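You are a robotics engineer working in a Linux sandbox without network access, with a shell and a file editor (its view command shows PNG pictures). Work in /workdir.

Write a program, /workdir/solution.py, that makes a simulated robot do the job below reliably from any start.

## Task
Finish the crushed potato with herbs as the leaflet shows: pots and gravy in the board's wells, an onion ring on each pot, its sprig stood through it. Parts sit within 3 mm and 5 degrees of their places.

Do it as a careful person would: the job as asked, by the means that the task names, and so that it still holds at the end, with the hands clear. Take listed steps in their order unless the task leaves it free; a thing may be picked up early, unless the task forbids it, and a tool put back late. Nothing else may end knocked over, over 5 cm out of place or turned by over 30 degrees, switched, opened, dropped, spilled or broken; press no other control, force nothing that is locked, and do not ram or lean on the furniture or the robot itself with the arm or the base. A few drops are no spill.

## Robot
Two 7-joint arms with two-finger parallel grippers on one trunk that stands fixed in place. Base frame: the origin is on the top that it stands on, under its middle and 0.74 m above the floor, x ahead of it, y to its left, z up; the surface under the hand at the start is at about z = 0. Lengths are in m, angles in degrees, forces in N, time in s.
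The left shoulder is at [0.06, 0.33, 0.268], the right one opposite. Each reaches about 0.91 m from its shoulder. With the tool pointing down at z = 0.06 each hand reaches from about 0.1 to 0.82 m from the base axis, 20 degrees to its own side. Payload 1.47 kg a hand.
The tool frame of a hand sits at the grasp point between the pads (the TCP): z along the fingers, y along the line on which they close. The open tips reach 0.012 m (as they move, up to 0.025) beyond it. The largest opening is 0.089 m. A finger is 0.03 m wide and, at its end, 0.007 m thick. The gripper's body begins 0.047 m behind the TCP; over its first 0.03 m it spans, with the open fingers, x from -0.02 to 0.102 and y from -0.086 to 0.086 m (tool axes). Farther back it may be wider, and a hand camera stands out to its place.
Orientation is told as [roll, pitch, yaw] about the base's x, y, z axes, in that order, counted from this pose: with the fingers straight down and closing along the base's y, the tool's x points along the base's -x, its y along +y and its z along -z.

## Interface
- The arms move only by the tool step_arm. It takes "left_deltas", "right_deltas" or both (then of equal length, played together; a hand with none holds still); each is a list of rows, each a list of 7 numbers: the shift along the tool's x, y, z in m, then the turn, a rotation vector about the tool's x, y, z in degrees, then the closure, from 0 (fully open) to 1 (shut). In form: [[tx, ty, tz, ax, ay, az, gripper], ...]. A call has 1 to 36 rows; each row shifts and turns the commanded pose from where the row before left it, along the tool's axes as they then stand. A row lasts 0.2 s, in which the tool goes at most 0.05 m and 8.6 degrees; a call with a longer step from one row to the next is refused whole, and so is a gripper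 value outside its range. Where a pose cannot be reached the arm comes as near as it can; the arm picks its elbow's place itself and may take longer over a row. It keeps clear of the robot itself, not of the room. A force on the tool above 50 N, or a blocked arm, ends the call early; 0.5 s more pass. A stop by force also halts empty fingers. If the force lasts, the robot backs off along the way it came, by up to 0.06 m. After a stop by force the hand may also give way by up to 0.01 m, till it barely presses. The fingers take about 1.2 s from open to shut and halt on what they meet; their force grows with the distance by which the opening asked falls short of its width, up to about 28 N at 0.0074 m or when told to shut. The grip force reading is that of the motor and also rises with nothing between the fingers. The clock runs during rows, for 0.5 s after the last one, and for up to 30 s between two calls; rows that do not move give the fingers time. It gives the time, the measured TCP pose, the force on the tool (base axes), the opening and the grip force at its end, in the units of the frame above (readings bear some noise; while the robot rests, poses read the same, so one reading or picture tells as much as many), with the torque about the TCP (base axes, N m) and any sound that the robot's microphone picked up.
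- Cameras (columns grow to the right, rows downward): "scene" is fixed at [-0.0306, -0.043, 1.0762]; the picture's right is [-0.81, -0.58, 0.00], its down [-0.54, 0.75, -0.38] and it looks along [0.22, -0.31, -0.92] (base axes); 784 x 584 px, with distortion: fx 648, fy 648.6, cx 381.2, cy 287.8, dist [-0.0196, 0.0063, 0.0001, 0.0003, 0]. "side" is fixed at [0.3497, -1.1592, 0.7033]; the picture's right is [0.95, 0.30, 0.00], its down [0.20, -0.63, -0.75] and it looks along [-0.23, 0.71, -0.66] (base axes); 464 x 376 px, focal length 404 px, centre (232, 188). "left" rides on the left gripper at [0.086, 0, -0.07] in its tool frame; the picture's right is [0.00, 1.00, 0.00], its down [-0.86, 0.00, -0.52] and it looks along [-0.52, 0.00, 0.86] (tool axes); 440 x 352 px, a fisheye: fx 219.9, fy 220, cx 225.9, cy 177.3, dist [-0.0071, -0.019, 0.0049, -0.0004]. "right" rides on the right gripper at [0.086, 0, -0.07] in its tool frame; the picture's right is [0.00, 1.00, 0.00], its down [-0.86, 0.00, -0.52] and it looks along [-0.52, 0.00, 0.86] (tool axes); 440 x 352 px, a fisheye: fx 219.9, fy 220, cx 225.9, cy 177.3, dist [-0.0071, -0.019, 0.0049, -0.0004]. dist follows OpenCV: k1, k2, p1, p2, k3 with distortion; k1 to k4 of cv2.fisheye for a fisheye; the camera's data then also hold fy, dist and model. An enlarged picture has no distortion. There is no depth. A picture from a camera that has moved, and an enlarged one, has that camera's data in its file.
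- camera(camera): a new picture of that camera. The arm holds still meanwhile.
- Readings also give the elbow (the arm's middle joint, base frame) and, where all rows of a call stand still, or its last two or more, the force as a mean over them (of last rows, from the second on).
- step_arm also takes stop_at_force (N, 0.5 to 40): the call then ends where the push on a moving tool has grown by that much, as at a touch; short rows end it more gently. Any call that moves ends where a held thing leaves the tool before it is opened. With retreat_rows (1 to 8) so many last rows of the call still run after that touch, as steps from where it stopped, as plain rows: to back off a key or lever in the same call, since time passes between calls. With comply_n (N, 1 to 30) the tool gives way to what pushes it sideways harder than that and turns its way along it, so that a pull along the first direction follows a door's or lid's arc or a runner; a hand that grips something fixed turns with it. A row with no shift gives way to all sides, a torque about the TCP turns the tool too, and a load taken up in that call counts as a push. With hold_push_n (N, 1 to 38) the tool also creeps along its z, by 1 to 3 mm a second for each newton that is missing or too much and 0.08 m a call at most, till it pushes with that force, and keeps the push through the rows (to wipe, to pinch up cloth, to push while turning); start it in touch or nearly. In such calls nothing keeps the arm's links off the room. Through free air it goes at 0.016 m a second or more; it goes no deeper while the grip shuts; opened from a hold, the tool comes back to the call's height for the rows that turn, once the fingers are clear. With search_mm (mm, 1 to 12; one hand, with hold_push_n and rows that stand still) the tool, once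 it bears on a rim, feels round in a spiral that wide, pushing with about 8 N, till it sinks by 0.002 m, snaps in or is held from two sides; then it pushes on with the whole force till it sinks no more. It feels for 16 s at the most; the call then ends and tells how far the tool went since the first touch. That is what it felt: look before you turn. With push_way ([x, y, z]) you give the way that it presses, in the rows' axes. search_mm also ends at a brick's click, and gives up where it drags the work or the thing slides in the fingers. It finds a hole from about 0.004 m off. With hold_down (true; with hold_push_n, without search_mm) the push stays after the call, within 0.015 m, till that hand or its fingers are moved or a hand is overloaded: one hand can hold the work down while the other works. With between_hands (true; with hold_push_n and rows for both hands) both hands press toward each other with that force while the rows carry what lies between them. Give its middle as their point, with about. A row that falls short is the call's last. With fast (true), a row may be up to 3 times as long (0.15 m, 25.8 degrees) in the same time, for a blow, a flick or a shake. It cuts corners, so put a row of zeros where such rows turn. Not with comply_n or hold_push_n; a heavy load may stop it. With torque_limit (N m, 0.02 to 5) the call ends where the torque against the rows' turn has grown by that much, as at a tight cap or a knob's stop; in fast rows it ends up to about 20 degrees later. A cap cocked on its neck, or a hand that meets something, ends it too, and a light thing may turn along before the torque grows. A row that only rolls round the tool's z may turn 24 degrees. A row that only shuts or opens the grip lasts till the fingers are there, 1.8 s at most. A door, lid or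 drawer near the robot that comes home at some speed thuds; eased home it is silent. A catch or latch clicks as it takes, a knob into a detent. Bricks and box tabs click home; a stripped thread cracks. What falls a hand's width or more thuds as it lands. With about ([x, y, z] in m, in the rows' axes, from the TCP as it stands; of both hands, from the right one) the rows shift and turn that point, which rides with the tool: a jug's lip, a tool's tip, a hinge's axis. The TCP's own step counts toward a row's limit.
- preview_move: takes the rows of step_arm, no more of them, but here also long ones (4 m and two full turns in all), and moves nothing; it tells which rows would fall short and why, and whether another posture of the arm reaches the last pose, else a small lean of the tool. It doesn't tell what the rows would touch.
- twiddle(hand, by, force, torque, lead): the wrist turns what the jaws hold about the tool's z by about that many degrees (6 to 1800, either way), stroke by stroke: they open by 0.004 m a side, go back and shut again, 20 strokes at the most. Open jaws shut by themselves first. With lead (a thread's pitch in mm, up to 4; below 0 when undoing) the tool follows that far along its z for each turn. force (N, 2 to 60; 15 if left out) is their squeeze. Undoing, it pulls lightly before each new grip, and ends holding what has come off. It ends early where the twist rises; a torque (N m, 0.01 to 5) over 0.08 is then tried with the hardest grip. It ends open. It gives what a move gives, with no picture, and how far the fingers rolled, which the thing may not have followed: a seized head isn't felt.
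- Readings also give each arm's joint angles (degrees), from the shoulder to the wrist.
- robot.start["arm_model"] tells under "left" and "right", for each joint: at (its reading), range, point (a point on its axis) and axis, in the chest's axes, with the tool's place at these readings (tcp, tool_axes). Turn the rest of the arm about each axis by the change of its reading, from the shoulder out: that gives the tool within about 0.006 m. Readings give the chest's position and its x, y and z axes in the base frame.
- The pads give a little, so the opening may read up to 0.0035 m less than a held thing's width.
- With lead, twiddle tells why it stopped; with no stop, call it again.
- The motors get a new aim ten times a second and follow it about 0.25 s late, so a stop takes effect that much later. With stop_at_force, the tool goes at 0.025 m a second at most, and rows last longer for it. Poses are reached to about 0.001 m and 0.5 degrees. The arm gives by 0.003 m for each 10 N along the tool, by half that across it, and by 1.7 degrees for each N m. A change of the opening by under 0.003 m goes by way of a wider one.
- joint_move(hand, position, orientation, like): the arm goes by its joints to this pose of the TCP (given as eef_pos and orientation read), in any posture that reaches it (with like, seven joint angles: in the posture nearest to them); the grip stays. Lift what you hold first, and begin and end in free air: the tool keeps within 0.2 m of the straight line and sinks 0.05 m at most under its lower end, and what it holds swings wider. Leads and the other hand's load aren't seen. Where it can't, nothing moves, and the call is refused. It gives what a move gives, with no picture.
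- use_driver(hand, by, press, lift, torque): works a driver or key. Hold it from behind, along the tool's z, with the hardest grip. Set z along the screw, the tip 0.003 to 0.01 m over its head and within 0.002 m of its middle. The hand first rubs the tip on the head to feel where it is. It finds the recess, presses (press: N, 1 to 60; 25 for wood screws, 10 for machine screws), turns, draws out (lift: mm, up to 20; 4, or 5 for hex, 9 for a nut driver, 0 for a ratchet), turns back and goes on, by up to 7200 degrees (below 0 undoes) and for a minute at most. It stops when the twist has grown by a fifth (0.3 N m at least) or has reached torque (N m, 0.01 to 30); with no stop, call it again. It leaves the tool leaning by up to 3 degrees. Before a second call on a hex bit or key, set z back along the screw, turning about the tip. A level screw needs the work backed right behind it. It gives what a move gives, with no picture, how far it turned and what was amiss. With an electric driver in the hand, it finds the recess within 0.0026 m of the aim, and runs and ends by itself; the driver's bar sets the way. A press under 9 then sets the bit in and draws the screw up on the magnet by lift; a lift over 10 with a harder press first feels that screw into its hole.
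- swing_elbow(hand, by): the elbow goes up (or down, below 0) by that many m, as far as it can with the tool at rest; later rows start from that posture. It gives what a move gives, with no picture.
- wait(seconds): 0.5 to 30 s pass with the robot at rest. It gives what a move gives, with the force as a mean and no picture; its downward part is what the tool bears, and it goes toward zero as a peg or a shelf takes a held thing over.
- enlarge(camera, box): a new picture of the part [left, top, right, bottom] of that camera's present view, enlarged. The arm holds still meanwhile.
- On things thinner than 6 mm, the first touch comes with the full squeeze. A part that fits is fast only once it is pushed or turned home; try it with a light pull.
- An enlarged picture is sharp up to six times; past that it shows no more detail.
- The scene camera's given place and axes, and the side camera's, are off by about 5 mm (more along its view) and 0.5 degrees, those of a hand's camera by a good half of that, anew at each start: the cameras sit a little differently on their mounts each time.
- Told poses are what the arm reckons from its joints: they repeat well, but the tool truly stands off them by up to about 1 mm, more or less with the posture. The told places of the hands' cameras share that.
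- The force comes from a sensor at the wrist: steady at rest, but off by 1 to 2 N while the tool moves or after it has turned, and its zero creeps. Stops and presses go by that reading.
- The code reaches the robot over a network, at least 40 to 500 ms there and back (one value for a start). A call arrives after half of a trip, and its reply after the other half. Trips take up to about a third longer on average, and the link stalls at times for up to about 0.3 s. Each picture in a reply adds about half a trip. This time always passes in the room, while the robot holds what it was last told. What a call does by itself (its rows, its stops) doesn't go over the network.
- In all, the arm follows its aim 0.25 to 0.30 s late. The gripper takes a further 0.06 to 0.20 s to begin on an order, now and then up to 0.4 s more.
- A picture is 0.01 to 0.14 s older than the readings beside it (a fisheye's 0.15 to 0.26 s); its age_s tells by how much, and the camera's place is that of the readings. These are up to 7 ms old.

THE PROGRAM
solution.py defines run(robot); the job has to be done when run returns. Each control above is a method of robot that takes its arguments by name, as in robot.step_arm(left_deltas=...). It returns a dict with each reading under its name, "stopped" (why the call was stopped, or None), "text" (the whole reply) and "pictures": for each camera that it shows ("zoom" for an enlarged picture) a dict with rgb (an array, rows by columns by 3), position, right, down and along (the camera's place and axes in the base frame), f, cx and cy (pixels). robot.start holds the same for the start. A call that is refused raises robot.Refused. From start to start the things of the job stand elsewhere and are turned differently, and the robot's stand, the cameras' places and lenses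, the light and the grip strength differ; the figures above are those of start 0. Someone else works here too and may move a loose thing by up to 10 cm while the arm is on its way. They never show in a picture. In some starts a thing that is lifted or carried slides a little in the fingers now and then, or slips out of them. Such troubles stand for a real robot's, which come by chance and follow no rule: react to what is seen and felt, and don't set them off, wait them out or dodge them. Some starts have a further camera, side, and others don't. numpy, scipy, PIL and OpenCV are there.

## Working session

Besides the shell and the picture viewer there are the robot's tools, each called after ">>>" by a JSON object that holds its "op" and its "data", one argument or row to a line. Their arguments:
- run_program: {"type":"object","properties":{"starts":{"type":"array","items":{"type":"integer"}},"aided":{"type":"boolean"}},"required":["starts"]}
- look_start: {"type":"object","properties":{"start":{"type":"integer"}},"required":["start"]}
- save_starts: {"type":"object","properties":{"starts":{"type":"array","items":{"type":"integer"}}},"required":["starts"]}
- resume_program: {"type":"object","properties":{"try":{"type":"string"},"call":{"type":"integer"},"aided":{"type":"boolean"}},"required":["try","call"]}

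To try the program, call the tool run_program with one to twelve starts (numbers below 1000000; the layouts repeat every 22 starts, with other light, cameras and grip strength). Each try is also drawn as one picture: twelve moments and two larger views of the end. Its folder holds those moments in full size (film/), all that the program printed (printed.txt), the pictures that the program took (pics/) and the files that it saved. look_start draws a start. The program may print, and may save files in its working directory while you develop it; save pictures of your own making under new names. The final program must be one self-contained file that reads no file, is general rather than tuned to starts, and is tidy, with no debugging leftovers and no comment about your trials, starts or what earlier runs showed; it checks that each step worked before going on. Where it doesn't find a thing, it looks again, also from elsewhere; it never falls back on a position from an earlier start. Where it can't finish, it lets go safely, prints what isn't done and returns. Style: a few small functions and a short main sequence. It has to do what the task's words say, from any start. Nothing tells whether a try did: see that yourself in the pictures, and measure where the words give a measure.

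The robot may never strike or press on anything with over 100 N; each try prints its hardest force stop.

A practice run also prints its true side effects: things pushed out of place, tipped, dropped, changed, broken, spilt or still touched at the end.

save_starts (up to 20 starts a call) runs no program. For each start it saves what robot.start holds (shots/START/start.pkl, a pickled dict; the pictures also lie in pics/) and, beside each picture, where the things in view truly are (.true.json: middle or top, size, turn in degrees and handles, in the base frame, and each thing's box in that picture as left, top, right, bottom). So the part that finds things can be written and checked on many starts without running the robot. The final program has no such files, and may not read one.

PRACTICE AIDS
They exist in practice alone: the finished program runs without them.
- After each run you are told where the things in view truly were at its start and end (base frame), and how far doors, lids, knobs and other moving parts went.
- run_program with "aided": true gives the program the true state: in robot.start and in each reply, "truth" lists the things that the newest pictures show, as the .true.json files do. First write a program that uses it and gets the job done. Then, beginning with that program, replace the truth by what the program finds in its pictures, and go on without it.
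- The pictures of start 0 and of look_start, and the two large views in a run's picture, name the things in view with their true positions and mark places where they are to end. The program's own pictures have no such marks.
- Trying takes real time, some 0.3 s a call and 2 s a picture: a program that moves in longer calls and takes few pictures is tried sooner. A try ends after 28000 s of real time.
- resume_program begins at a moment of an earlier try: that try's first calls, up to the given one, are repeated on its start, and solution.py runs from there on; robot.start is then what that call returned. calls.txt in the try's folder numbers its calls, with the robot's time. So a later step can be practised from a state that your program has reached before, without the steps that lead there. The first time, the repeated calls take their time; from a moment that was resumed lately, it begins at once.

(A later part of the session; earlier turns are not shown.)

```bash
cd /workdir && cat src/a_geom.py src/b_kin.py src/c_things.py src/d_view.py src/e_fit.py
```

```text
"""Plate the potato tasting board: pots, gravy, onion rings, then the sprigs.

Lengths are in metres, angles in degrees, poses are 4 x 4 matrices in the base frame.
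"""
from contextlib import suppress
from dataclasses import dataclass, replace
from functools import cached_property

import cv2
import numpy as np
from scipy.ndimage import map_coordinates
from scipy.sparse.csgraph import shortest_path
from scipy.spatial.distance import cdist
from scipy.spatial.transform import Rotation

norm = np.linalg.norm
X, Y, Z = np.eye(3)


class Setback(Exception):
    """A step did not work out; the robot has to look again."""


# ---------------------------------------------------------------- geometry

def turn(axis, degrees):
    """Rotation about axis 0, 1 or 2; a stack of them for an array of angles."""
    a, i, j = np.radians(degrees), (axis + 1) % 3, (axis + 2) % 3
    T = np.tile(np.eye(4), np.shape(a) + (1, 1))
    T[..., i, i] = T[..., j, j] = np.cos(a)
    T[..., j, i], T[..., i, j] = np.sin(a), -np.sin(a)
    return T


def shift(vector):
    T = np.eye(4)
    T[:3, 3] = vector
    return T


def twist(rotvec):
    T = np.eye(4)
    T[:3, :3] = Rotation.from_rotvec(rotvec, degrees=True).as_matrix()
    return T


def spin(T):
    return Rotation.from_matrix(T[:3, :3]).as_rotvec(degrees=True)


def between(a, b):
    """Pose b as seen from pose a."""
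    return np.linalg.inv(a) @ b


def apply(T, points):
    """Move points by a pose; a fourth column (a ball's radius) is kept."""
    points = np.array(points, float)
    points[..., :3] = points[..., :3] @ T[:3, :3].T + T[:3, 3]
    return points


def unit(v):
    return v / (norm(v, axis=-1, keepdims=True) + 1e-12)


def wrap(degrees):
    return (degrees + 180) % 360 - 180


def bearing(v):
    return np.degrees(np.arctan2(v[..., 1], v[..., 0]))


def lean(T):
    return np.degrees(np.arccos(np.clip(T[2, 2], -1, 1)))


def pointed(T, axis):
    """The pose turned the shortest way so that its z lies along the axis."""
    pivot = np.cross(T[:3, 2], axis)
    angle = np.degrees(np.arctan2(norm(pivot), T[:3, 2] @ axis))
    return T @ twist(T[:3, :3].T @ unit(pivot) * angle)


def lattice(*axes):
    return np.stack(np.meshgrid(*axes, indexing="ij"), -1).reshape(-1, len(axes)).astype(float)


def circle(radius, z, n=72):
    a = np.linspace(-np.pi, np.pi, n, endpoint=False)
    return np.stack([radius * np.cos(a), radius * np.sin(a), z + 0 * a], 1)


def balls(points, radius):
    return np.c_[points, np.full(len(points), radius)]


def gap(a, b):
    """Smallest distance between two sets of balls."""
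    return ((cdist(a[:, :3], b[:, :3]) - b[:, 3]).min(1) - a[:, 3]).min()


# ---------------------------------------------------------------- the robot's build

UPPER_ARM, FOREARM, WRIST = np.array([[.0525, 0, .293], [-.0775, 0, .3425], [-.076, 0, .2468]])
LOWEST = np.array([-175, -116, -175, -3, -175, -95, -175])
HIGHEST = np.array([175, 118, 175, 181, 175, 178, 175])
PARKED = np.array([-90., -10, 0, 110, 0, 80, 0])
OPEN = .089
MOUNT = shift([.0863, 0, -.0704]) @ turn(1, -31.14) @ turn(2, 90)
FARTHEST = .68  # how far ahead the arms may go: the top ends at a wall
TRUNK = np.r_[balls(lattice([0], [0], [.02, .06]), .05),
              balls(lattice([-.03, 0, .03, .055], [-.012, .012], [.105]), .024),
              balls(lattice([-.07], [0], np.arange(0, 1, .04)), .04),
              balls(lattice([.06], [-.33, .33], np.arange(0, .2, .03)), .052),
              balls(lattice([.06], [-.33, .33], [-.025]), .072)]
KEEP_OUT = balls(lattice([.06], [-.33, .33], np.linspace(.05, .2, 6)), np.tile([.086] * 3 + [.072] * 3, 2))


def attitude(heading, tilt):
    """Fingers down, the camera's side toward the heading, then tipped so that the camera rises."""
    return turn(2, heading) @ turn(1, -tilt) @ turn(0, 180)


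def fingertip(opening):
    """How far the tips reach beyond the TCP at this opening."""
    return np.interp(opening, [0, .02, .036, .058, .075, OPEN], [.0245, .025, .0245, .0217, .0175, .012])


def hand_balls(opening):
    y, tip = opening / 2 + .004, fingertip(opening)
    return np.r_[balls(lattice([-.011, 0, .011], [-y, y], tip - np.array([.004, .016, .028])), .004),
                 balls(lattice([0], [-y - .006, y + .006], [tip - .045]), .016),
                 balls(lattice([0], [-y - .017, y + .017], [tip - .07]), .021),
                 balls(lattice([0], [-.035, 0, .035], [-.09]), .03),
                 balls(lattice([0], [-.012, .012], [-.12, -.15]), .042),
                 balls(lattice([-.04], [-.012, .012], [-.102, -.125]), .02),
                 balls(np.linspace(MOUNT[:3, 3] - .006 * Z, [.04, 0, -.125], 4), [.024, .012, .012, .012])]


def shoulder(side):
    return np.array([.06, .33 * side, .268])


def forward(side, joints):
    """The tool's pose and balls round the links. side is 1 for left, -1 for right."""
    q = joints * np.resize([-side, 1], 7)
    upper = shift(shoulder(side)) @ turn(2, q[0]) @ turn(1, q[1]) @ turn(2, q[2])
    fore = upper @ shift(UPPER_ARM) @ turn(1, q[3])
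    wrist = fore @ shift(FOREARM) @ turn(2, q[4]) @ turn(1, q[5])
    links = np.r_[apply(upper, [[0, 0, 0, .085], [0, 0, .1, .08], [0, 0, .2, .06]]),
                  apply(fore, [[0, 0, 0, .09], [-.06, 0, .06, .075], [-.0775, 0, .13, .055],
                               [-.0775, 0, .2, .05], [-.0775, 0, .27, .065], [-.0775, 0, .3425, .075]]),
                  apply(wrist, [[-.076, 0, z, .045] for z in (-.01, .03, .07)])]
    return wrist @ shift(WRIST) @ turn(2, q[6] + 180), links


def postures(side, tool):
    """Joint angles that give this tool pose, solved for a fan of last-joint angles."""
    q7, branch = lattice(np.arange(-135, 136, 3), [1, -1]).T
    wrist = tool @ turn(2, 180 - q7) @ shift(-WRIST)
    d = np.einsum("nji,nj->ni", wrist[:, :3, :3], wrist[:, :3, 3] - shoulder(side))
    a, b = norm(UPPER_ARM), norm(FOREARM)
    with np.errstate(invalid="ignore"):
        q4 = np.degrees(np.arccos(UPPER_ARM @ FOREARM / (a * b))
                        + np.arccos(((d * d).sum(1) - a * a - b * b) / (2 * a * b)))
        v = turn(1, -q4)[:, :3, :3] @ UPPER_ARM + FOREARM
        q6 = wrap(np.degrees(branch * np.arccos(v[:, 2] / norm(d[:, ::2], axis=1))) - bearing(d[:, ::-2]))
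    q5 = wrap(bearing(v) - bearing(np.einsum("nij,nj->ni", turn(1, q6)[:, :3, :3], d)))
    R = wrist @ turn(1, -q6) @ turn(2, -q5) @ turn(1, -q4)
    s = -np.sign(R[:, 2, :1])
    q1, q3 = bearing(s * R[:, :2, 2]), bearing(s * R[:, 2, :2] * [-1, 1])
    q2 = s[:, 0] * np.degrees(np.arccos(np.clip(R[:, 2, 2], -1, 1)))
    q = np.stack([q1, q2, q3, q4, q5, q6, q7], 1) * np.resize([-side, 1], 7)
    return q[((q > LOWEST + 4) & (q < HIGHEST - 4)).all(1)]


def strain(q):
    """How awkward postures are: twisted, near a joint's end, stretched out or low in the elbow."""
    room = np.minimum(q - LOWEST, HIGHEST - q)
    return (((q[..., ::2] / [150, 60, 110, 130]) ** 2).sum(-1)
            + (np.maximum(0, 1.5 - room / 12) ** 2).sum(-1) + np.maximum(0, 3 - q[..., 3] / 22) ** 2
            + np.maximum(0, abs(q[..., 1]) / 20 - 3) ** 2)


# ---------------------------------------------------------------- the things of the job

@dataclass(eq=False)
class Kind:
    """A sort of thing. Its origin is the middle of its foot, its z points up when it stands."""
    body: np.ndarray          # balls that fill it
    edges: list = ()          # its outline, see edge()
    width: float = 0          # between the pads
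    hold: float = 0           # height at which it is held
    below: float = 0          # how far the fingers may reach under that point
    sunk: float = 0           # how deep it stands in a hole
    keyed: bool = False       # its turn about z matters
    rough: float = .0002      # how far its outline strays from the model
    stretch: float = .004     # and by what share its size does


def edge(points, out, radius=0, facing=(-.71, .71)):
    """Points along a corner that looks toward out, rounded with the radius about them.

    It shows where the cosine between out and the way to the eye lies within facing:
    by default, where it is part of the silhouette.
    """
    return np.c_[points, unit(np.gradient(points, axis=0)), unit(out + 0 * points),
                 np.tile([radius, *facing], (len(points), 1))]


def hoop(points, outward, upward, *rest):
    return edge(points, outward * unit(points - points.mean(0)) + upward * Z, *rest)


def tube(radius, low, high, n):
    return np.vstack([edge(lattice([0], [0], np.linspace(low, high, n)), out, radius) for out in (X, Y, -X, -Y)])


def lip(radius):
    points = circle(radius, .0598, 90)
    return points + unit(points * [1, 1, 0]) * .0038 * np.exp(-((bearing(points)[:, None] + 90) / 17.5) ** 2)


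def block(length, width, height, feet=0, holes=(), r=.008):
    x, y = (np.linspace(r - s / 2, s / 2 - r, int(s / .012)) for s in (length, width))
    corners = np.array([[1, 1, 2], [-1, 1, 2], [-1, -1, 2], [1, -1, 2]]) * [length, width, height] / 2
    sides = [(np.linspace(a, b, 20), unit((a + b) * [1, 1, 0])) for a, b in zip(corners, np.roll(corners, 1, 0))]
    edges = [edge(p, out + Z, *SHARP) for p, out in sides]
    edges += [edge(p - (height - feet) * Z, out - Z) for p, out in sides]
    edges += [hoop(circle(radius, height) + at * X, -1, 1, *SHARP) for at, radius in holes]
    return Kind(balls(lattice(x, y, [height - r]), r), edges, keyed=True, rough=.0004, stretch=.002)


def drum(radius, heights, r):
    return balls(np.vstack([circle(radius - r, z, 10) for z in heights]), r)


def sprig(length, stalk, r, width):
    body = np.r_[balls(lattice([0], [0], np.arange(.003, stalk, .006)), .003),
                 balls(lattice([0], [0], np.linspace(stalk + .012, length - .012, 4)), width / 2)]
    return Kind(body, [tube(r, .002, .044, 40), hoop(circle(r - .0005, .0005, 24), 1, -1, .0005)],
                width, stalk + .017, .012, .024, rough=.00015)


SHARP = 0, (-.7, 1)
BORE, PLAY = .02, .0012  # depth of the hole in the potato, and the room round a stem in it
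WELLS = (-.125, -.035, .055, .14)
BOARD = block(.36, .12, .03, .006, zip(WELLS, (.0295, .0295, .0295, .0238)))
STAND, SLATE = block(.17, .05, .028), block(.2, .075, .005)
LEAFLET = Kind(apply(turn(0, 60), balls(lattice(np.linspace(-.21, .21, 18), np.linspace(0, .3, 13), [-.01]), .02)))
POT = Kind(drum(.028, [.01, .023, .036], .009),
           [hoop(circle(.0266, .0443), 1, 1, .0012), hoop(circle(.0265, .0443), -1, 1, .0012),
            hoop(circle(.0259, .0435, 48), -1, 1, 0, (.8, 1)), hoop(circle(.0269, .0024, 48), 1, -1, .001),
            tube(.0278, .01, .04, 8)], .055, .031, .013, .012)
POURER = Kind(drum(.023, [.01, .03, .05], .009),
              [hoop(lip(.0183), -1, 1, *SHARP), hoop(lip(.0206), 1, 1, *SHARP),
               hoop(circle(.0214, .0027, 48), 1, -1, .001), tube(.0232, .018, .034, 8)], .044, .031, .013, .012, True)
RING = Kind(drum(.018, [.006], .006),
            [hoop(circle(.0154, .009), 1, 1, .0032), hoop(circle(.0137, .0092), -1, 1, .0032),
             hoop(circle(.0154, .0028), 1, -1, .0032), hoop(circle(.0135, .0032, 36), -1, -1, .0032, (-.7, -.3))],
            .036, .006, .0048, rough=.0004, stretch=.025)
PARSLEY, BASIL, ROSEMARY = SPRIGS = (sprig(.082, .048, .00173, .034), sprig(.086, .048, .00177, .033),
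                                     sprig(.103, .06, .0016, .023))
FINGERS = Kind(None, [edge(np.linspace(a, b, n) * [1, side, 1], Z, 0, (-1, 1)) for side in (1, -1) for a, b, n in [
    ([.014, .047, .012], [.014, .0505, .012], 10), ([.012, .0458, .012], [-.014, .0458, .012], 20),
    ([-.016, .0458, .01], [-.016, .0458, -.018], 20), ([.014, .0525, .01], [.014, .0525, 0], 10)]], stretch=0)

# Each part's step in the leaflet, its kind, what it goes on, and its place there.
PARTS = {"red pot": (2, POT, "board", [WELLS[0], 0, .018]),
         "black pot": (2, POT, "board", [WELLS[1], 0, .018]),
         "blue pot": (2, POT, "board", [WELLS[2], 0, .018]),
         "gravy": (3, POURER, "board", [WELLS[3], 0, .018]),
         "first ring": (4, RING, "red pot", [0, 0, .045]),
         "second ring": (4, RING, "black pot", [0, 0, .045]),
         "third ring": (4, RING, "blue pot", [0, 0, .045]),
         "basil": (5, BASIL, "black pot", [0, 0, .02]),
         "parsley": (5, PARSLEY, "red pot", [0, 0, .02]),
         "rosemary": (5, ROSEMARY, "blue pot", [0, 0, .02])}
STEP, KINDS, BASE, SEAT = (dict(zip(PARTS, column)) for column in zip(*PARTS.values()))
RINGS = [name for name in PARTS if KINDS[name] is RING]
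KINDS.update(board=BOARD, stand=STAND, slate=SLATE, leaflet=LEAFLET)

# ---------------------------------------------------------------- pictures

class View:
    """A picture, the camera's pose, and balls for whatever may stand in the line of sight."""

    def __init__(self, picture, pose, slack=.0007):
        self.picture, self.pose, self.eye, self.screen = picture, pose, pose[:3, 3], np.zeros((0, 4))
        self.slip, self.slack = np.zeros(2), slack  # its known shift in pixels, and the doubt left in metres

    def project(self, points):
        p, d = self.picture, (points - self.eye) @ self.pose[:3, :3]
        if p.get("model") == "fisheye":
            angle = np.minimum(np.arctan2(norm(d[..., :2], axis=-1, keepdims=True), d[..., 2:]), 1.6)
            flat = unit(d[..., :2]) * angle * np.polyval([*p["dist"][::-1], 1], angle ** 2)
        else:
            flat = d[..., :2] / np.maximum(d[..., 2:], 1e-3)
        return flat * [p["f"], p.get("fy", p["f"])] + [p["cx"] - .5, p["cy"] - .5] + self.slip

    def shows(self, points):
        size = np.array(self.picture["rgb"].shape[1::-1])
        inside = (abs(self.project(points) - size / 2) < size / 2 - 5).all(1)
        return inside & (unit(points - self.eye) @ self.pose[:3, 2] > .52) & ~hidden(self.eye, points, self.screen)

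    @cached_property
    def slopes(self):
        """For twelve directions, how fast the colour changes and how much that is like an edge (0 to 1)."""
        tone = np.log(cv2.GaussianBlur(self.picture["rgb"].astype("f4"), (0, 0), 1) + 20)
        tone += 1.5 * (tone - tone.mean(2, keepdims=True))
        dy, dx = np.gradient(tone, axis=(0, 1))
        slope = np.array([norm(x * dx + y * dy, axis=2) for x, y, _ in circle(1, 0, 24)[:12].tolist()])
        return slope, slope / (slope + np.roll(slope, 6, 0) + 2 * np.median(slope) + .003)


def hidden(eye, points, screen):
    """Which points have one of the balls between them and the eye."""
    to_ball = screen[:, :3] - eye
    along = unit(points - eye) @ to_ball.T
    miss = (to_ball ** 2).sum(1) - along ** 2
    return ((miss < screen[:, 3] ** 2) & (along > .04) & (along < norm(points - eye, axis=1)[:, None] - .004)).any(1)


# ---------------------------------------------------------------- measuring

SEEN = .45  # share of its outline that must show for a thing to count as seen


def outline(edges, eye):
    """The points of these edges that show from the eye, and their tangents."""
    points, tangent, out, radius, low, high = np.split(np.vstack(edges), [3, 6, 9, 10, 11], 1)
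    across = unit(np.cross(tangent, eye - points))
    facing = (np.cross(across, tangent) * out).sum(1, keepdims=True)
    points = points + radius * across * np.sign((across * out).sum(1, keepdims=True))
    return np.stack([points, points + .0005 * tangent])[:, ((facing >= low) & (facing <= high))[:, 0]]


def trace(view, pose, line):
    """An outline's pixels, their normals, and the nearest of the twelve directions."""
    pixels, ahead = view.project(apply(pose, line))
    normals = unit(ahead - pixels)[:, ::-1] * [1, -1]
    return pixels, normals, np.rint(bearing(normals) / 15).astype(int) % 12


def slide_search(view, poses, line, pivot, span):
    """For each pose, the best score of its outline when slid over the picture, and that slide."""
    step = int(span / 11) + 1
    slides = lattice(*[np.arange(-11, 12) * step] * 2).astype(int)
    maps = np.array([cv2.dilate(m, np.ones((step + 1 | 1,) * 2)) for m in view.slopes[1]])
    maps = np.pad(maps, [(0, 0), (1, 1), (1, 1)])
    home = view.project(apply(poses[0], pivot))
    for pose in poses:
        pixels, _, way = trace(view, pose, line[:, ::1 + len(line[0]) // 120])
        back = home - view.project(apply(pose, pivot))
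        u, v = np.clip(np.rint(pixels + back + 1).astype(int) + slides[:, None], 0, np.array(maps.shape[:0:-1]) - 1).T
        scores = maps[way[:, None], v, u].mean(0) - .1 * (norm(slides, axis=1) / span) ** 2
        yield scores.max(), *(back + slides[scores.argmax()])


def nearest_edges(view, pose, line, span):
    """How many pixels along its normal each point of an outline has to go to an edge, and how clear that is."""
    pixels, normals, way = trace(view, pose, line)
    steps = np.arange(-int(2 * span) - 2, int(2 * span) + 3)
    u, v = (pixels + steps[:, None, None] * normals).T
    slope, clear = (map_coordinates(m, [way[:, None] + 0 * u, v, u], order=1) for m in view.slopes)
    before, here, after = slope[:, :-2], slope[:, 1:-1], slope[:, 2:]
    clear = clear[:, 1:-1] * (here > before) * (here >= after)
    exact = steps[1:-1] + (after - before) / np.maximum(4 * here - 2 * before - 2 * after, 1e-6)
    best = np.arange(len(u)), (clear ** 2 / (1 + (steps[1:-1] / span) ** 2)).argmax(1)
    return exact[best], clear[best]


def fit(views, kind, pose, frame, doubt, screen=np.zeros((0, 4)), floor=-1):
    """The pose at which a thing's outline lies on the views' edges, and the share of it that does.

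    doubt tells how far the thing may be off along and about the axes of the frame.
    Nothing shows behind the screen or below the floor; the share is NaN if that leaves nothing to see.
    Each view may be shifted by its slack, and keeps that shift if the fit is good.
    """
    def moved(x):
        size = np.diag(1 + x[6] * kind.stretch * np.array([1, 1, 1, 0]))
        return frame @ shift(x[:3] * doubt[:3]) @ twist(x[3:6] * doubt[3:]) @ size @ between(frame, pose)

    def visible(view, T):
        line = outline(kind.edges, apply(np.linalg.inv(T), view.eye))
        points = apply(T, line[0])
        return line[:, view.shows(points) & (points[:, 2] > floor) & ~hidden(view.eye, points, screen)]

    views = [view for view in views if len(visible(view, pose)[0]) > 15]
    if not views:
        return pose, np.nan
    lines, slips = [visible(view, pose) for view in views], np.array([view.slip for view in views])
    scales = np.array([view.picture["f"] / ((frame[:3, 3] - view.eye) @ view.pose[:3, 2]) for view in views])
    slacks = np.array([[view.slack] for view in views]) * scales[:, None]

    tries = np.r_[np.zeros((1, 7)), np.random.default_rng(0).normal(size=(120, 7))]
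    found = np.array([list(slide_search(view, list(map(moved, tries)), line, between(pose, frame)[:3, 3],
                                        2.5 * (max(doubt[:3]) + view.slack) * scale))
                      for view, line, scale in zip(views, lines, scales)])
    best = (found[..., 0].mean(0) - .004 * (tries ** 2).sum(1)).argmax()
    x = np.r_[tries[best], (found[:, best, 1:] / slacks).ravel()]

    for span in (5, 4, 3, 2, 2, 1.5, 1.5, 1.5):
        A, b, hits = [np.eye(len(x))], [-x], []
        for i, view in enumerate(views):
            view.slip = slips[i] + x[7 + 2 * i:9 + 2 * i] * slacks[i]
            line, noise = visible(view, moved(x)), np.hypot(.5, kind.rough * scales[i])
            pixels, normals, _ = trace(view, moved(x), line)
            miss, clear = nearest_edges(view, moved(x), line, span * noise)
            J = np.zeros((len(miss), len(x)))
            J[:, 7 + 2 * i:9 + 2 * i] = normals * slacks[i]
            for k, dx in enumerate(np.eye(7) * 1e-3):
                J[:, k] = ((view.project(apply(moved(x[:7] + dx), line[0])) - pixels) * normals).sum(1) * 1e3
            weight = .5 * clear / np.hypot(noise, 2 * miss ** 2 / (span * noise) / span)
            A.append(J * weight[:, None])
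            b.append(miss * weight)
            hits.extend((abs(miss) < 1.5 * noise) & (clear > .5))
        x = x + np.linalg.lstsq(np.vstack(A), np.concatenate(b), rcond=None)[0]

    share = sum(hits) / max(len(hits), 20) * (abs(x).max() < 4.5)
    for view, slip in zip(views, slips):
        view.slip, view.slack = (view.slip, .0002) if share > SEEN else (slip, view.slack)
    return moved(np.r_[x[:6], 0]), share
```

```bash
cd /workdir && cat src/f_arm.py src/g_plan.py
```

```text
# ---------------------------------------------------------------- one arm

class Arm:
    def __init__(self, robot, hand):
        self.robot, self.hand, self.side = robot, hand, 1 if hand == "left" else -1
        self.closure, self.load, self.mount, self.shunned = 0., None, MOUNT, []
        self.read(robot.start)
        self.offset = (self.tool @ MOUNT)[:3, 3] - robot.camera(camera=hand)["pictures"][hand]["position"]

    def read(self, reply):
        """Keep the readings of a reply and tell why the call stopped, if it did."""
        roll, pitch, yaw = reply[self.hand + "_orientation"]
        self.tool = shift(reply[self.hand + "_eef_pos"]) @ turn(2, yaw) @ turn(1, pitch) @ turn(0, roll) @ turn(1, 180)
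        self.joints = np.array(reply[self.hand + "_joint angles"])
        self.opening = reply[self.hand + "_grip_width"]
        return reply["stopped"]

    def play(self, rows, **options):
        for i in range(0, len(rows), 36):
            deltas = [[*map(float, row), self.closure] for row in rows[i:i + 36]]
            stopped = self.read(self.robot.step_arm(**{self.hand + "_deltas": deltas}, **options))
            if stopped:
                return stopped

    def glide(self, goal, touch=None):
        """Go in a straight line; with touch (N), slowly and only until something is met."""
        step = between(self.tool, goal)
        n = int(max(norm(step[:3, 3]) / (.003 if touch else .02), norm(spin(step)) / 5)) + 1
        rows = [np.r_[step[:3, 3] @ twist(spin(step) * i / n)[:3, :3], spin(step)] / n for i in range(n)]
        return self.play(rows, **({"stop_at_force": touch} if touch else {}))

    def rise(self, height):
        self.glide(shift(height * Z) @ self.tool)

    def grip(self, opening):
        self.closure = float(1 - opening / OPEN)
        self.play(np.zeros((2, 6)))

    def swing(self, joints):
        goal = forward(self.side, joints)[0]
        angles = Rotation.from_matrix((goal @ turn(1, 180))[:3, :3]).as_euler("xyz", degrees=True)
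        try:
            return self.read(self.robot.joint_move(hand=self.hand, position=goal[:3, 3].tolist(),
                                                   orientation=angles.tolist(), like=joints.tolist()))
        except self.robot.Refused as why:
            return str(why)

    def shape(self, joints=None, opening=None):
        """The tool's pose and balls round the fingers, the hand, its load and the links, in this order."""
        tool, links = forward(self.side, self.joints if joints is None else joints)
        hand = hand_balls(self.opening if opening is None else opening)
        return tool, np.r_[apply(tool, hand if self.load is None else np.r_[hand, self.load]), links]

    def calibrate(self, views):
        """Find how the camera really sits on the hand from its open fingers, and correct the views."""
        own = [View(view.picture, MOUNT, slack=1e-5) for view in views]
        error, share = fit(own, FINGERS, np.eye(4), np.eye(4), np.array([.003, .003, .004, .3, .3, .3]))
        before, self.mount = self.mount, between(error, MOUNT) if share > SEEN else self.mount
        for view in views:
            view.pose[:] = view.pose @ between(before, self.mount)

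    def view(self, points=None):
        """A picture from the hand's camera, enlarged round the points if any are given."""
        picture = self.robot.start["pictures"][self.hand]
        if points is None:
            picture = self.robot.camera(camera=self.hand)["pictures"][self.hand]
        else:
            size = np.array(picture["rgb"].shape[1::-1])
            pixels = View(picture, self.tool @ self.mount).project(points)
            corners = np.clip(pixels.min(0) - 18, 0, size - 30), np.clip(pixels.max(0) + 18, 30, size)
            picture = self.robot.enlarge(camera=self.hand, box=np.ravel(corners).astype(int).tolist())["pictures"]["zoom"]
        told = shift(picture["position"] + self.offset)
        told[:3, :3] = np.c_[picture["right"], picture["down"], picture["along"]]
        return View(picture, told @ between(MOUNT, self.mount))


# ---------------------------------------------------------------- planning

HOVER, SLACK, AWKWARD = .07, .016, 5.5
FINGER_BALLS, LINK_BALLS = 18, 12


class Cell:
    """The two arms, and the pose of every thing as last seen."""

    def __init__(self, robot):
        self.robot, self.arms, self.poses = robot, [Arm(robot, "left"), Arm(robot, "right")], {}

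    def other(self, arm):
        return self.arms[arm is self.arms[0]]

    def place(self, name):
        return self.poses[BASE[name]] @ shift(SEAT[name])

    def bodies(self, *but):
        return np.vstack([TRUNK, KEEP_OUT] + [apply(T, KINDS[n].body) for n, T in self.poses.items() if n not in but])

    def obstacles(self, arm, *but, parked=False):
        """The things, the other arm with the berth it needs, and whatever may stand beside the job."""
        other = np.r_[self.other(arm).shape(PARKED if parked else None)[1], TRUNK[TRUNK[:, 1] * arm.side < -.1]]
        ys = [T[1, 3] for T in self.poses.values()] or [-1, 1]
        beyond = np.r_[min(ys) - np.arange(.36, 1, .12), max(ys) + np.arange(.36, 1, .12)]
        return np.r_[self.bodies(*but), other[other[:, 2] > .04] + [0, 0, 0, .035],
                     balls(lattice(np.arange(0, .7, .12), beyond, [.1]), .14)]


def clearance(shape, obstacles):
    """Room between an arm's balls and the obstacles, the table, the wall and its own upper arm."""
    hand, upper, fore = np.split(shape, [-LINK_BALLS, 3 - LINK_BALLS])
    moving = np.r_[hand, fore]
    return min(gap(moving, obstacles), gap(hand, upper),
               (moving[:, 2] - moving[:, 3]).min(), FARTHEST - (moving[:, 0] + moving[:, 3]).max())


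def crowding(arm, joints, opening, obstacles, room):
    """What it costs to come this near to the obstacles; the fingertips may come nearer than the rest."""
    fingers, rest = np.split(arm.shape(joints, opening)[1], [FINGER_BALLS])
    near, far = gap(fingers, obstacles), clearance(rest, obstacles)
    if near < room - .004 or far < room or (fingers[:, 2] < fingers[:, 3]).any():
        return np.inf
    return 200 * max(0, .005 - near) + 2500 * max(0, .03 - far) ** 2


def reach(arm, tool, opening, obstacles, room=.005):
    """The cost and joint angles of the easiest posture that is clear at this tool pose."""
    q = postures(arm.side, tool)
    for joints in q[np.argsort(strain(q))[:2]]:
        cost = strain(joints) + crowding(arm, joints, opening, obstacles, room)
        if cost < np.inf:
            return cost + 2 * sum(abs(joints - failed).max() < 25 for failed in arm.shunned), joints
    return np.inf, None


def reach_down(arm, tool, opening, obstacles):
    """The cost of coming straight down to this tool pose, and the posture from which to begin."""
    cost, low = reach(arm, tool, opening, obstacles)
    q = postures(arm.side, shift(HOVER * Z) @ tool) if cost < np.inf else []
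    if not len(q):
        return np.inf, None
    extra = (norm(q - low, axis=1) / 70) ** 2 + strain(q) / 4 + ((180 - lean(tool)) / 50) ** 2
    high = q[extra.argmin()]
    return cost + extra.min() + crowding(arm, high, opening, obstacles, .005) / 2, high


def waypoints(arm, a, b):
    """Postures round the way from a to b: the tool higher or aside, the arm drawn up, or the joints out of step."""
    first, last = arm.shape(a)[0], arm.shape(b)[0]
    for share, lift in lattice([0, .3, .7, 1], [0, .04, .11, .22]):
        tool = shift(share * (last - first)[:3, 3] + lift * Z) @ first @ twist(share * spin(between(first, last)))
        out = (tool[:3, 3] - shoulder(arm.side)) * [1, 1, 0]
        for aside in (0 * X, .2 * unit(out) - .6 * out, .1 * X, -.1 * X, .1 * Y, -.1 * Y):
            options = postures(arm.side, shift(aside) @ tool)
            if len(options):
                yield options[(norm(options - a - share * (b - a), axis=1) + 30 * strain(options)).argmin()]
    for share, back, bend in lattice([0, .5, 1], [-15, -45], [130, 100]):
        for end in (a, b):
            yield np.r_[a[0] + share * (b - a)[0], back, 0, bend, end[4:]]
    for shares in np.random.default_rng(0).random((80, 8)):
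        yield np.maximum(a + shares[:7] * (b - a) - [0, 60 * shares[7], 0, 0, 0, 0, 0], LOWEST + 10)


def route(arm, goal, obstacles, level):
    """Postures that lead clear of everything to the goal; with level, without tipping the load further."""
    nodes = np.array([arm.joints, goal, PARKED, *waypoints(arm, arm.joints, goal)])
    tools, shapes = zip(*map(arm.shape, nodes))
    room = np.array([clearance(shape, obstacles) - .003 for shape in shapes[:2]])

    def clear(q):
        tool, shape = arm.shape(q)
        return (clearance(shape, obstacles) > min(.02, *(room + abs(q - nodes[:2]).max(1) / 2500))
                and tool[2, :3] @ tools[0][2, :3] >= np.cos(np.radians(level)))

    usable, heights = np.array([clear(q) for q in nodes]), np.array(tools)[:, 2, 3]
    costs = (25 + cdist(nodes, nodes) + 400 * np.maximum.outer(heights, heights)) * np.outer(usable, usable)
    for _ in range(600):
        toward_goal = shortest_path(costs, indices=1, return_predecessors=True)[1]
        path = [0]
        while toward_goal[path[-1]] >= 0:
            i, j = path[-1], toward_goal[path[-1]]
            if not all(map(clear, np.linspace(nodes[i], nodes[j], int(norm(nodes[i] - nodes[j]) / 3) + 2))):
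                costs[i, j] = costs[j, i] = 0
                costs[[k for k in (i, j) if k > 1]] *= 1.1
                break
            path.append(j)
        if path[-1] == 1:
            return nodes[path[1:]]
    raise Setback(f"no clear way for the {arm.hand} arm")


def legs(arm, a, b):
    """Stops between two postures, so close that the tool goes nearly straight and a load tips little."""
    track = np.array([forward(arm.side, q)[0][:3] for q in np.linspace(a, b, 9)])
    bulge = abs(track - np.linspace(track[0], track[-1], 9))[..., 3]
    gentle = arm.closure < 1 or (track[:, 2, :3] @ track[0, 2, :3]).min() > np.cos(np.radians(20))
    if gentle and (bulge < [.08, .08, .025]).all() and abs(a - b)[:6].max() < 80:
        return [b]
    return legs(arm, a, (a + b) / 2) + legs(arm, (a + b) / 2, b)


def travel(cell, arm, goal, *but, level=180):
    if abs(goal - arm.joints).max() < 3:
        return
    arm.shunned.append(goal)
    for stop in route(arm, goal, cell.obstacles(arm, *but), level):
        for joints in legs(arm, arm.joints, stop):
            stopped = arm.swing(joints)
            if stopped:
                raise Setback(stopped)
    arm.shunned.pop()


def park(cell, arm):
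    if norm(arm.tool[:3, 3] - arm.shape(PARKED)[0][:3, 3]) > .02:
        travel(cell, arm, PARKED)


def grasps(kind, pose):
    """Tool poses in the part's frame that hold it as it lies, each with a penalty."""
    options = lattice(np.arange(0, 360, 15), np.arange(-40, 41, 10), [0, 1] if kind is RING else [0])
    if lean(pose) > 35:
        options = lattice(bearing(pose[2]) + np.array([0, 180, -15, 15, 165, 195]), np.arange(-150, 151, 7.5), [0, 1])
    for roll, tilt, scant in options:
        grasp = shift(kind.hold * Z) @ attitude(roll, tilt)
        up = (pose @ grasp)[2]
        pitch = np.degrees(np.arctan2(up[0], -up[2]))
        inward, below = .015 * max(0, 1 - abs(pitch) / 40), kind.below
        if scant:
            inward, below = (inward + .008, below) if kind is RING else (inward, below / 2)
        if abs(pitch) < (35 if scant and kind is RING else 62):
            low_side = -1 if pitch > 0 else 1
            corner = np.array([.015 * low_side, 0, fingertip(kind.width)])
            contact = corner + apply(turn(1, -pitch), [-low_side * inward, 0, -below])
            yield 1.5 * scant + 6 * abs(up[1]) + (kind is RING) * (pitch / 22) ** 2, grasp @ shift(-contact)


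@dataclass
class Move:
    """How to bring a part to a pose: the arm, its grasp, and the postures above both ends."""
    cost: float = np.inf
    arm: Arm = None
    grasp: np.ndarray = None
    pick: np.ndarray = None
    place: np.ndarray = None
    goal: np.ndarray = None
    final: bool = True


def pickups(cell, name, pose, limit=np.inf):
    """The ways to take the part up from this pose, cheapest first."""
    kind, moves = KINDS[name], []
    options = sorted(grasps(kind, pose), key=lambda option: option[0])
    for arm in cell.arms:
        obstacles = cell.obstacles(arm, name, kind is RING and BASE[name], parked=True)
        for penalty, grasp in options:
            if penalty < limit:
                cost, joints = reach_down(arm, pose @ grasp, kind.width + SLACK, obstacles)
                moves.append(Move(cost + penalty, arm, grasp, joints))
    return sorted(moves, key=lambda move: move.cost)


def plan(cell, name, moves, goal):
    """The cheapest of these pickups together with a way to put the part down at the goal."""
    kind, best, known = KINDS[name], Move(), {}
    free = not kind.keyed and lean(goal) < 35
    obstacles = {arm: cell.obstacles(arm, name, kind is RING and BASE[name], parked=True) for arm in cell.arms}
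    for move in moves:
        if move.cost >= best.cost:
            break
        key = move.arm, *move.grasp[2 if free else slice(3), :3].round(3).ravel()
        if key not in known:
            known[key] = min((reach_down(move.arm, goal @ yaw @ move.grasp, kind.width + SLACK, obstacles[move.arm])
                              for yaw in turn(2, np.arange(0, 360 if free else 1, 15))), key=lambda end: end[0])
        if move.cost + known[key][0] < best.cost:
            best = replace(move, cost=move.cost + known[key][0], place=known[key][1], goal=goal)
    return best


def stopover(cell, name, moves):
    """A move to a free spot on the table from which the part's place is easy to reach, at the cost of both."""
    kind, pose, bodies = KINDS[name], cell.poses[name], cell.bodies(name)
    spots = lattice(np.arange(.14, .5, .03), cell.poses["leaflet"][1, 3] + np.arange(-.36, .4, .03), [.03])
    spots = spots[apply(np.linalg.inv(cell.poses["leaflet"]), spots)[:, 1] < 0]
    room = (cdist(spots, bodies[:, :3]) - bodies[:, 3]).min(1)
    rests = [turn(2, bearing(cell.place(name)[:, 0]))]
    if kind in SPRIGS:
        rests = (shift(kind.width / 2 * Z) @ turn(2, np.arange(0, 360, 60)) @ turn(1, 90)
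                 @ turn(2, 180 - bearing(pose[2])) @ shift(-kind.hold * Z))
    best = Move()
    for _ in range(5):
        spot = spots[np.argmax(np.minimum(room, .1) - .08 * norm(spots - pose[:3, 3], axis=1) - (room < .05))]
        room[norm(spots - spot, axis=1) < .15] = -1
        for rest in shift(spot * [1, 1, 0]) @ np.array(rests):
            move = plan(cell, name, moves[:40], rest) if gap(apply(rest, kind.body), bodies) > .02 else Move()
            if move.cost + 2 < best.cost:
                move.cost += 1 + plan(cell, name, pickups(cell, name, rest, limit=1), cell.place(name)).cost
                best = min(best, move, key=lambda option: option.cost)
    return replace(best, final=False)


def choose_move(cell, name, direct=False):
    moves = pickups(cell, name, cell.poses[name])
    move = plan(cell, name, moves, cell.place(name))
    if move.cost > AWKWARD and not direct:
        move = min(move, stopover(cell, name, moves), key=lambda option: option.cost)
    return move


def viewpoint(cell, arm, point, dislike, but):
    """A clear posture from which the camera sees the point; dislike rates the direction to the camera."""
    aims = [(0, -.12, .19), (0, -.12, .27), (-.7, -.15, .23), (.7, -.15, .23), (0, -.5, .23),
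            (-.7, -.15, .34), (.7, -.15, .34), (0, -.5, .34)]
    options = []
    for heading, tilt in lattice(np.arange(0, 360, 20), [-40, -20, 0, 20, 45]):
        for right, down, distance in aims:
            lens = attitude(heading, tilt) @ MOUNT
            sight = lens[:3, :3] @ unit(np.array([right, down, 1]))
            tool = shift(point - distance * sight - lens[:3, 3]) @ attitude(heading, tilt)
            options.append((dislike(-sight) + 12 * distance, tool))
    obstacles, screen = cell.obstacles(arm), cell.obstacles(arm, *but)
    least, best = np.inf, None
    for penalty, tool in sorted(options, key=lambda o: o[0]):
        if penalty > least:
            break
        cost, joints = reach(arm, tool, arm.opening, obstacles, room=.025)
        if cost < np.inf:
            cost += penalty + abs(joints - arm.joints)[:6].max() / 100
            cost += 10 * hidden((tool @ MOUNT)[:3, 3], point + circle(.012, 0, 8), screen).mean()
            if cost < least:
                least, best = cost, joints
    if best is None:
        raise Setback("no place to look from")
    return best
```

```bash
cd /workdir && cat src/h_look.py src/i_job.py
```

```text
# ---------------------------------------------------------------- looking

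LEVEL = np.array([.002, .002, .0003, .1, .1, .3])  # the doubt about a thing that stands flat


def snap(cell, arm, *names, round_seat=None):
    """An enlarged view of these things, or of a part's seat, from where the arm stands."""
    bodies = [apply(cell.poses[n], KINDS[n].body) for n in names]
    if round_seat:
        bodies.append(apply(cell.place(round_seat), [[0, 0, .02, .034]]))
    bodies = np.vstack(bodies)
    view = arm.view(np.vstack([bodies[:, :3] + bodies[:, 3:] * d for d in np.r_[np.eye(3), -np.eye(3)]]))
    view.screen = np.vstack([apply(a.tool, hand_balls(a.opening)[:-4]) for a in cell.arms])
    return view


def measure(cell, name, views, doubt, frame=None, held=False):
    """Correct a thing's pose from these views if it is seen; tell what share of its outline is."""
    kind, pose = KINDS[name], cell.poses[name]
    screen = [apply(T, KINDS[n].body) for n, T in cell.poses.items() if n not in (name, "leaflet")]
    screen.append(apply(pose, kind.body[-4:]) if kind in SPRIGS else TRUNK)
    in_hole = not held and lean(pose) < 35 and pose[2, 3] > .003
    pose, share = fit(views, kind, pose, pose @ shift(kind.hold / 2 * Z) if frame is None else frame,
                      np.array(doubt), np.vstack(screen), pose[2, 3] + kind.sunk if in_hole else -1)
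    if share > SEEN:
        cell.poses[name] = pose
    return share


def go_to_see(cell, arm, name, slant, before=None):
    """Bring the camera to a slant above a thing, and well to the side of an earlier view."""
    kind, pose = KINDS[name], cell.poses[name]
    point = apply(pose, (.035 if kind in SPRIGS else kind.hold) * Z)

    def dislike(direction):
        cost = ((np.degrees(np.arccos(direction[2])) - slant) / 12) ** 2
        if before:
            a, b = (unit(np.cross(pose[:3, 2], d)) for d in (direction, before.eye - point))
            cost += 5 * (a @ b) ** 4
        return cost

    travel(cell, arm, viewpoint(cell, arm, point, dislike, [name, BASE[name], *RINGS]))


def two_views(cell, arm, name, *shown, round_seat=None, before=None):
    slant = 60 if KINDS[name] in SPRIGS and lean(cell.poses[name]) < 35 else 26
    views = [before]
    for _ in range(2):
        go_to_see(cell, arm, name, slant, views[-1])
        views.append(snap(cell, arm, *shown, round_seat=round_seat))
    return views[1:]


def gauge_stem(cell, name, views):
    """A planted stem lies against the mouth of its hole, so its offset above the ring tells its lean."""
    place = cell.poses[name] = cell.place(name)
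    if not [measure(cell, name, views, [.0004, .0004, .0002, tip, tip, .01], place @ shift(BORE / 2 * Z))
            for tip in (4, 1.5)][-1] > SEEN:
        raise Setback("it does not stand in its pot")
    offset = apply(between(place, cell.poses[name]), .036 * Z) * [1, 1, 0]
    mouth = unit(offset) * min(PLAY, norm(offset))
    axis = unit(offset - mouth + (.036 - BORE) * Z)
    cell.poses[name] = place @ pointed(shift(mouth + BORE * Z), axis) @ shift(-BORE * Z)


def inspect(cell, arm, name):
    """Measure a part from two sides; where it is at its place, measure it against what it sits on."""
    kind, pose = KINDS[name], cell.poses[name]
    at_place = norm((pose - cell.place(name))[:3, 3]) < .012
    park(cell, cell.other(arm))
    views = two_views(cell, arm, name, round_seat=name) if at_place and kind in SPRIGS else two_views(cell, arm, name, name, round_seat=at_place and name)
    if at_place and not measure(cell, BASE[name], views, LEVEL, cell.place(name)) > SEEN:
        raise Setback(f"the {BASE[name]} is not where it was")
    if at_place and kind in SPRIGS:
        return gauge_stem(cell, name, views)
    if kind in SPRIGS and lean(pose) < 35:
        doubts = [[.003, .003, .0002, 1, 1, .01]]
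    elif kind in SPRIGS:
        doubts = [[.005, .005, .005, 8, 8, .01], [.002, .002, .002, 2, 2, .01]]
    else:
        doubts = [[.004, .004, .002, 6, 6, .01], [.001, .001, .001, 1, 1, 100 if kind.keyed else .01]]
    if not [measure(cell, name, views, doubt) for doubt in doubts][-1] > SEEN:
        raise Setback("it is not where it was")
    pose = cell.poses[name]
    if kind not in SPRIGS and lean(pose) < 4:
        cell.poses[name] = shift(-pose[2, 3] * (pose[2, 3] < .0025) * Z) @ pointed(pose, Z)


def recheck(cell, arm, name):
    if measure(cell, name, [snap(cell, arm, name)], [.0007, .0007, .0003, .3, .3, .5]) < .7 * SEEN:
        raise Setback("it has been moved")


def sight_in_hand(cell, arm, name, watched):
    """Measure the held part and its seat in one frame; if watched, with the other hand's camera too."""
    part, seat = snap(cell, arm, name), snap(cell, arm, round_seat=name)
    part.slack = seat.slack = .0002
    views = [part] if measure(cell, BASE[name], [seat], LEVEL, cell.place(name)) > SEEN else []
    if watched or not views:
        with suppress(Setback):
            others = two_views(cell, cell.other(arm), name, name, round_seat=name, before=part)
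            if measure(cell, BASE[name], others, LEVEL / (10 if views else 1), cell.place(name)) > SEEN:
                views += others
    grip = shift(apply(cell.poses[name], KINDS[name].hold * Z)) @ turn(2, bearing(arm.tool[:, 1]) - 90)
    return measure(cell, name, views, [.0012, .0005, .002, 2, 3, 2], grip, held=True) > SEEN


def overview(cell, offset):
    """Wide views of the whole top, each arm going over its own half."""
    views = []
    for arm in cell.arms:
        park(cell, cell.other(arm))
        arm.grip(OPEN)
        for x, y, heading in [(.22, .66, 60), (.34, .45, 0), (.34, .2, 0), (.25, .04, -45)]:
            tool = shift([x + offset, arm.side * (y + offset), .3]) @ attitude(arm.side * heading, 10)
            q = postures(arm.side, tool)
            travel(cell, arm, q[strain(q).argmin()])
            views.append((arm, arm.view()))
            views[-1][1].screen = np.r_[TRUNK, arm.shape()[1], cell.other(arm).shape()[1]]
    return views


# ---------------------------------------------------------------- handling

def holds(arm, kind):
    return arm.closure == 1 and abs(arm.opening - kind.width) < .007


def pick(cell, name, move):
    arm, kind = move.arm, KINDS[name]
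    park(cell, cell.other(arm))
    arm.grip(kind.width + SLACK)
    travel(cell, arm, move.pick)
    recheck(cell, arm, name)
    tool = cell.poses[name] @ move.grasp
    arm.glide(shift(.85 * HOVER * Z) @ tool)
    if arm.glide(tool, touch=3.5):
        if arm.tool[2, 3] > tool[2, 3] + .003:
            raise Setback("the fingers met something on the way down")
        arm.rise(.002)
    arm.grip(0)
    if holds(arm, kind):
        arm.load = apply(np.linalg.inv(move.grasp), kind.body)
        arm.rise(HOVER)
    if not holds(arm, kind):
        raise Setback("it is not in the fingers")


def carry(cell, name, move, posture):
    arm, kind = move.arm, KINDS[name]
    park(cell, cell.other(arm))
    travel(cell, arm, posture, name, level=180 if kind in SPRIGS else 12 + lean(cell.poses[name]))
    if not holds(arm, kind):
        raise Setback("it slipped out of the fingers")
    cell.poses[name] = arm.tool @ np.linalg.inv(move.grasp)


def lower(cell, arm, name, goal):
    """Let the held part down to the goal till it touches; tell whether it went all the way."""
    kind, pose = KINDS[name], cell.poses[name]
    if not kind.keyed:
        goal = shift(goal[:3, 3] - pose[:3, 3]) @ pointed(pose, goal[:3, 2])
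    grasp = between(pose, arm.tool)
    for height in (.055, .042) if kind in SPRIGS else (.03, .018):
        arm.glide(shift(height * Z) @ goal @ grasp)
    arm.glide(shift(-.005 * Z) @ goal @ grasp, touch=3.5)
    if not holds(arm, kind):
        raise Setback("it slipped out of the fingers")
    cell.poses[name] = arm.tool @ np.linalg.inv(grasp)
    return cell.poses[name][2, 3] < goal[2, 3] + .005


def lean_on_rim(arm, tip):
    """Rest a stem against the side of its hole, so that it cannot topple across it when let go."""
    tool, way = shift(.0015 * Z - tip) @ arm.tool, unit(arm.tool[:3, 1] * [1, 1, 0])
    arm.glide(shift(tip - .002 * way) @ tool)
    arm.glide(shift(tip + .0013 * way) @ twist(2 * np.cross(Z, way)) @ tool)


def put(cell, name, move):
    arm = move.arm
    for _ in range(3):
        carry(cell, name, move, move.place)
        if move.final:
            sight_in_hand(cell, arm, name)
        if lower(cell, arm, name, cell.place(name) if move.final else move.goal):
            break
        arm.glide(arm.shape(move.place)[0])
    else:
        raise Setback("it does not go down into its place")
    if move.final and KINDS[name] in SPRIGS:
        lean_on_rim(arm, cell.poses[name][:3, 3])
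    release(arm)


def straighten(cell, name, way=None, angle=2):
    """Ease a sprig that leans across its hole over to the other side, where it rests nearly upright."""
    kind = KINDS[name]
    way = -unit(cell.poses[name][:3, 2] * [1, 1, 0]) if way is None else way
    upright = shift(cell.place(name)[:3, 3] + .006 * Z) @ turn(2, bearing(way))
    move = next(move for move in pickups(cell, name, upright) if abs(move.grasp[0, 1]) > .99)
    arm = move.arm
    if move.cost == np.inf:
        raise Setback("no room for the hand")
    park(cell, cell.other(arm))
    arm.grip(kind.width + SLACK)
    travel(cell, arm, move.pick)
    view = snap(cell, arm, round_seat=name)
    view.slack = .0002
    measure(cell, BASE[name], [view], LEVEL, cell.place(name))
    tool = shift(cell.place(name)[:3, 3] + .006 * Z) @ turn(2, bearing(way)) @ move.grasp
    arm.glide(shift(.85 * HOVER * Z - .006 * way) @ tool)
    arm.glide(shift(-.006 * way) @ tool, touch=3.5)
    stroke = (arm.opening - kind.width) / 2 + PLAY + np.radians(angle) * (kind.hold - .006 - BORE)
    step = between(arm.tool, shift(stroke * way) @ tool)
    arm.play(np.tile(np.r_[step[:3, 3], spin(step)] / 36, (36, 1)))
    STATE['miss'] = 1e3 * ((arm.tool - tool)[:3, 3] @ way - stroke), round(180 - lean(tool))
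    arm.glide(shift(.003 * way) @ tool)
    arm.rise(HOVER)


def release(arm):
    arm.grip(min(OPEN, arm.opening + SLACK))
    arm.load = None
    arm.rise(HOVER)


def next_move(cell, names):
    """The first of these parts that is easy to place, or else the least awkward."""
    moves = {}
    for name in names:
        moves[name] = choose_move(cell, name, direct=True)
        if moves[name].cost < AWKWARD:
            break
    return min(moves.items(), key=lambda item: item[1].cost)
```

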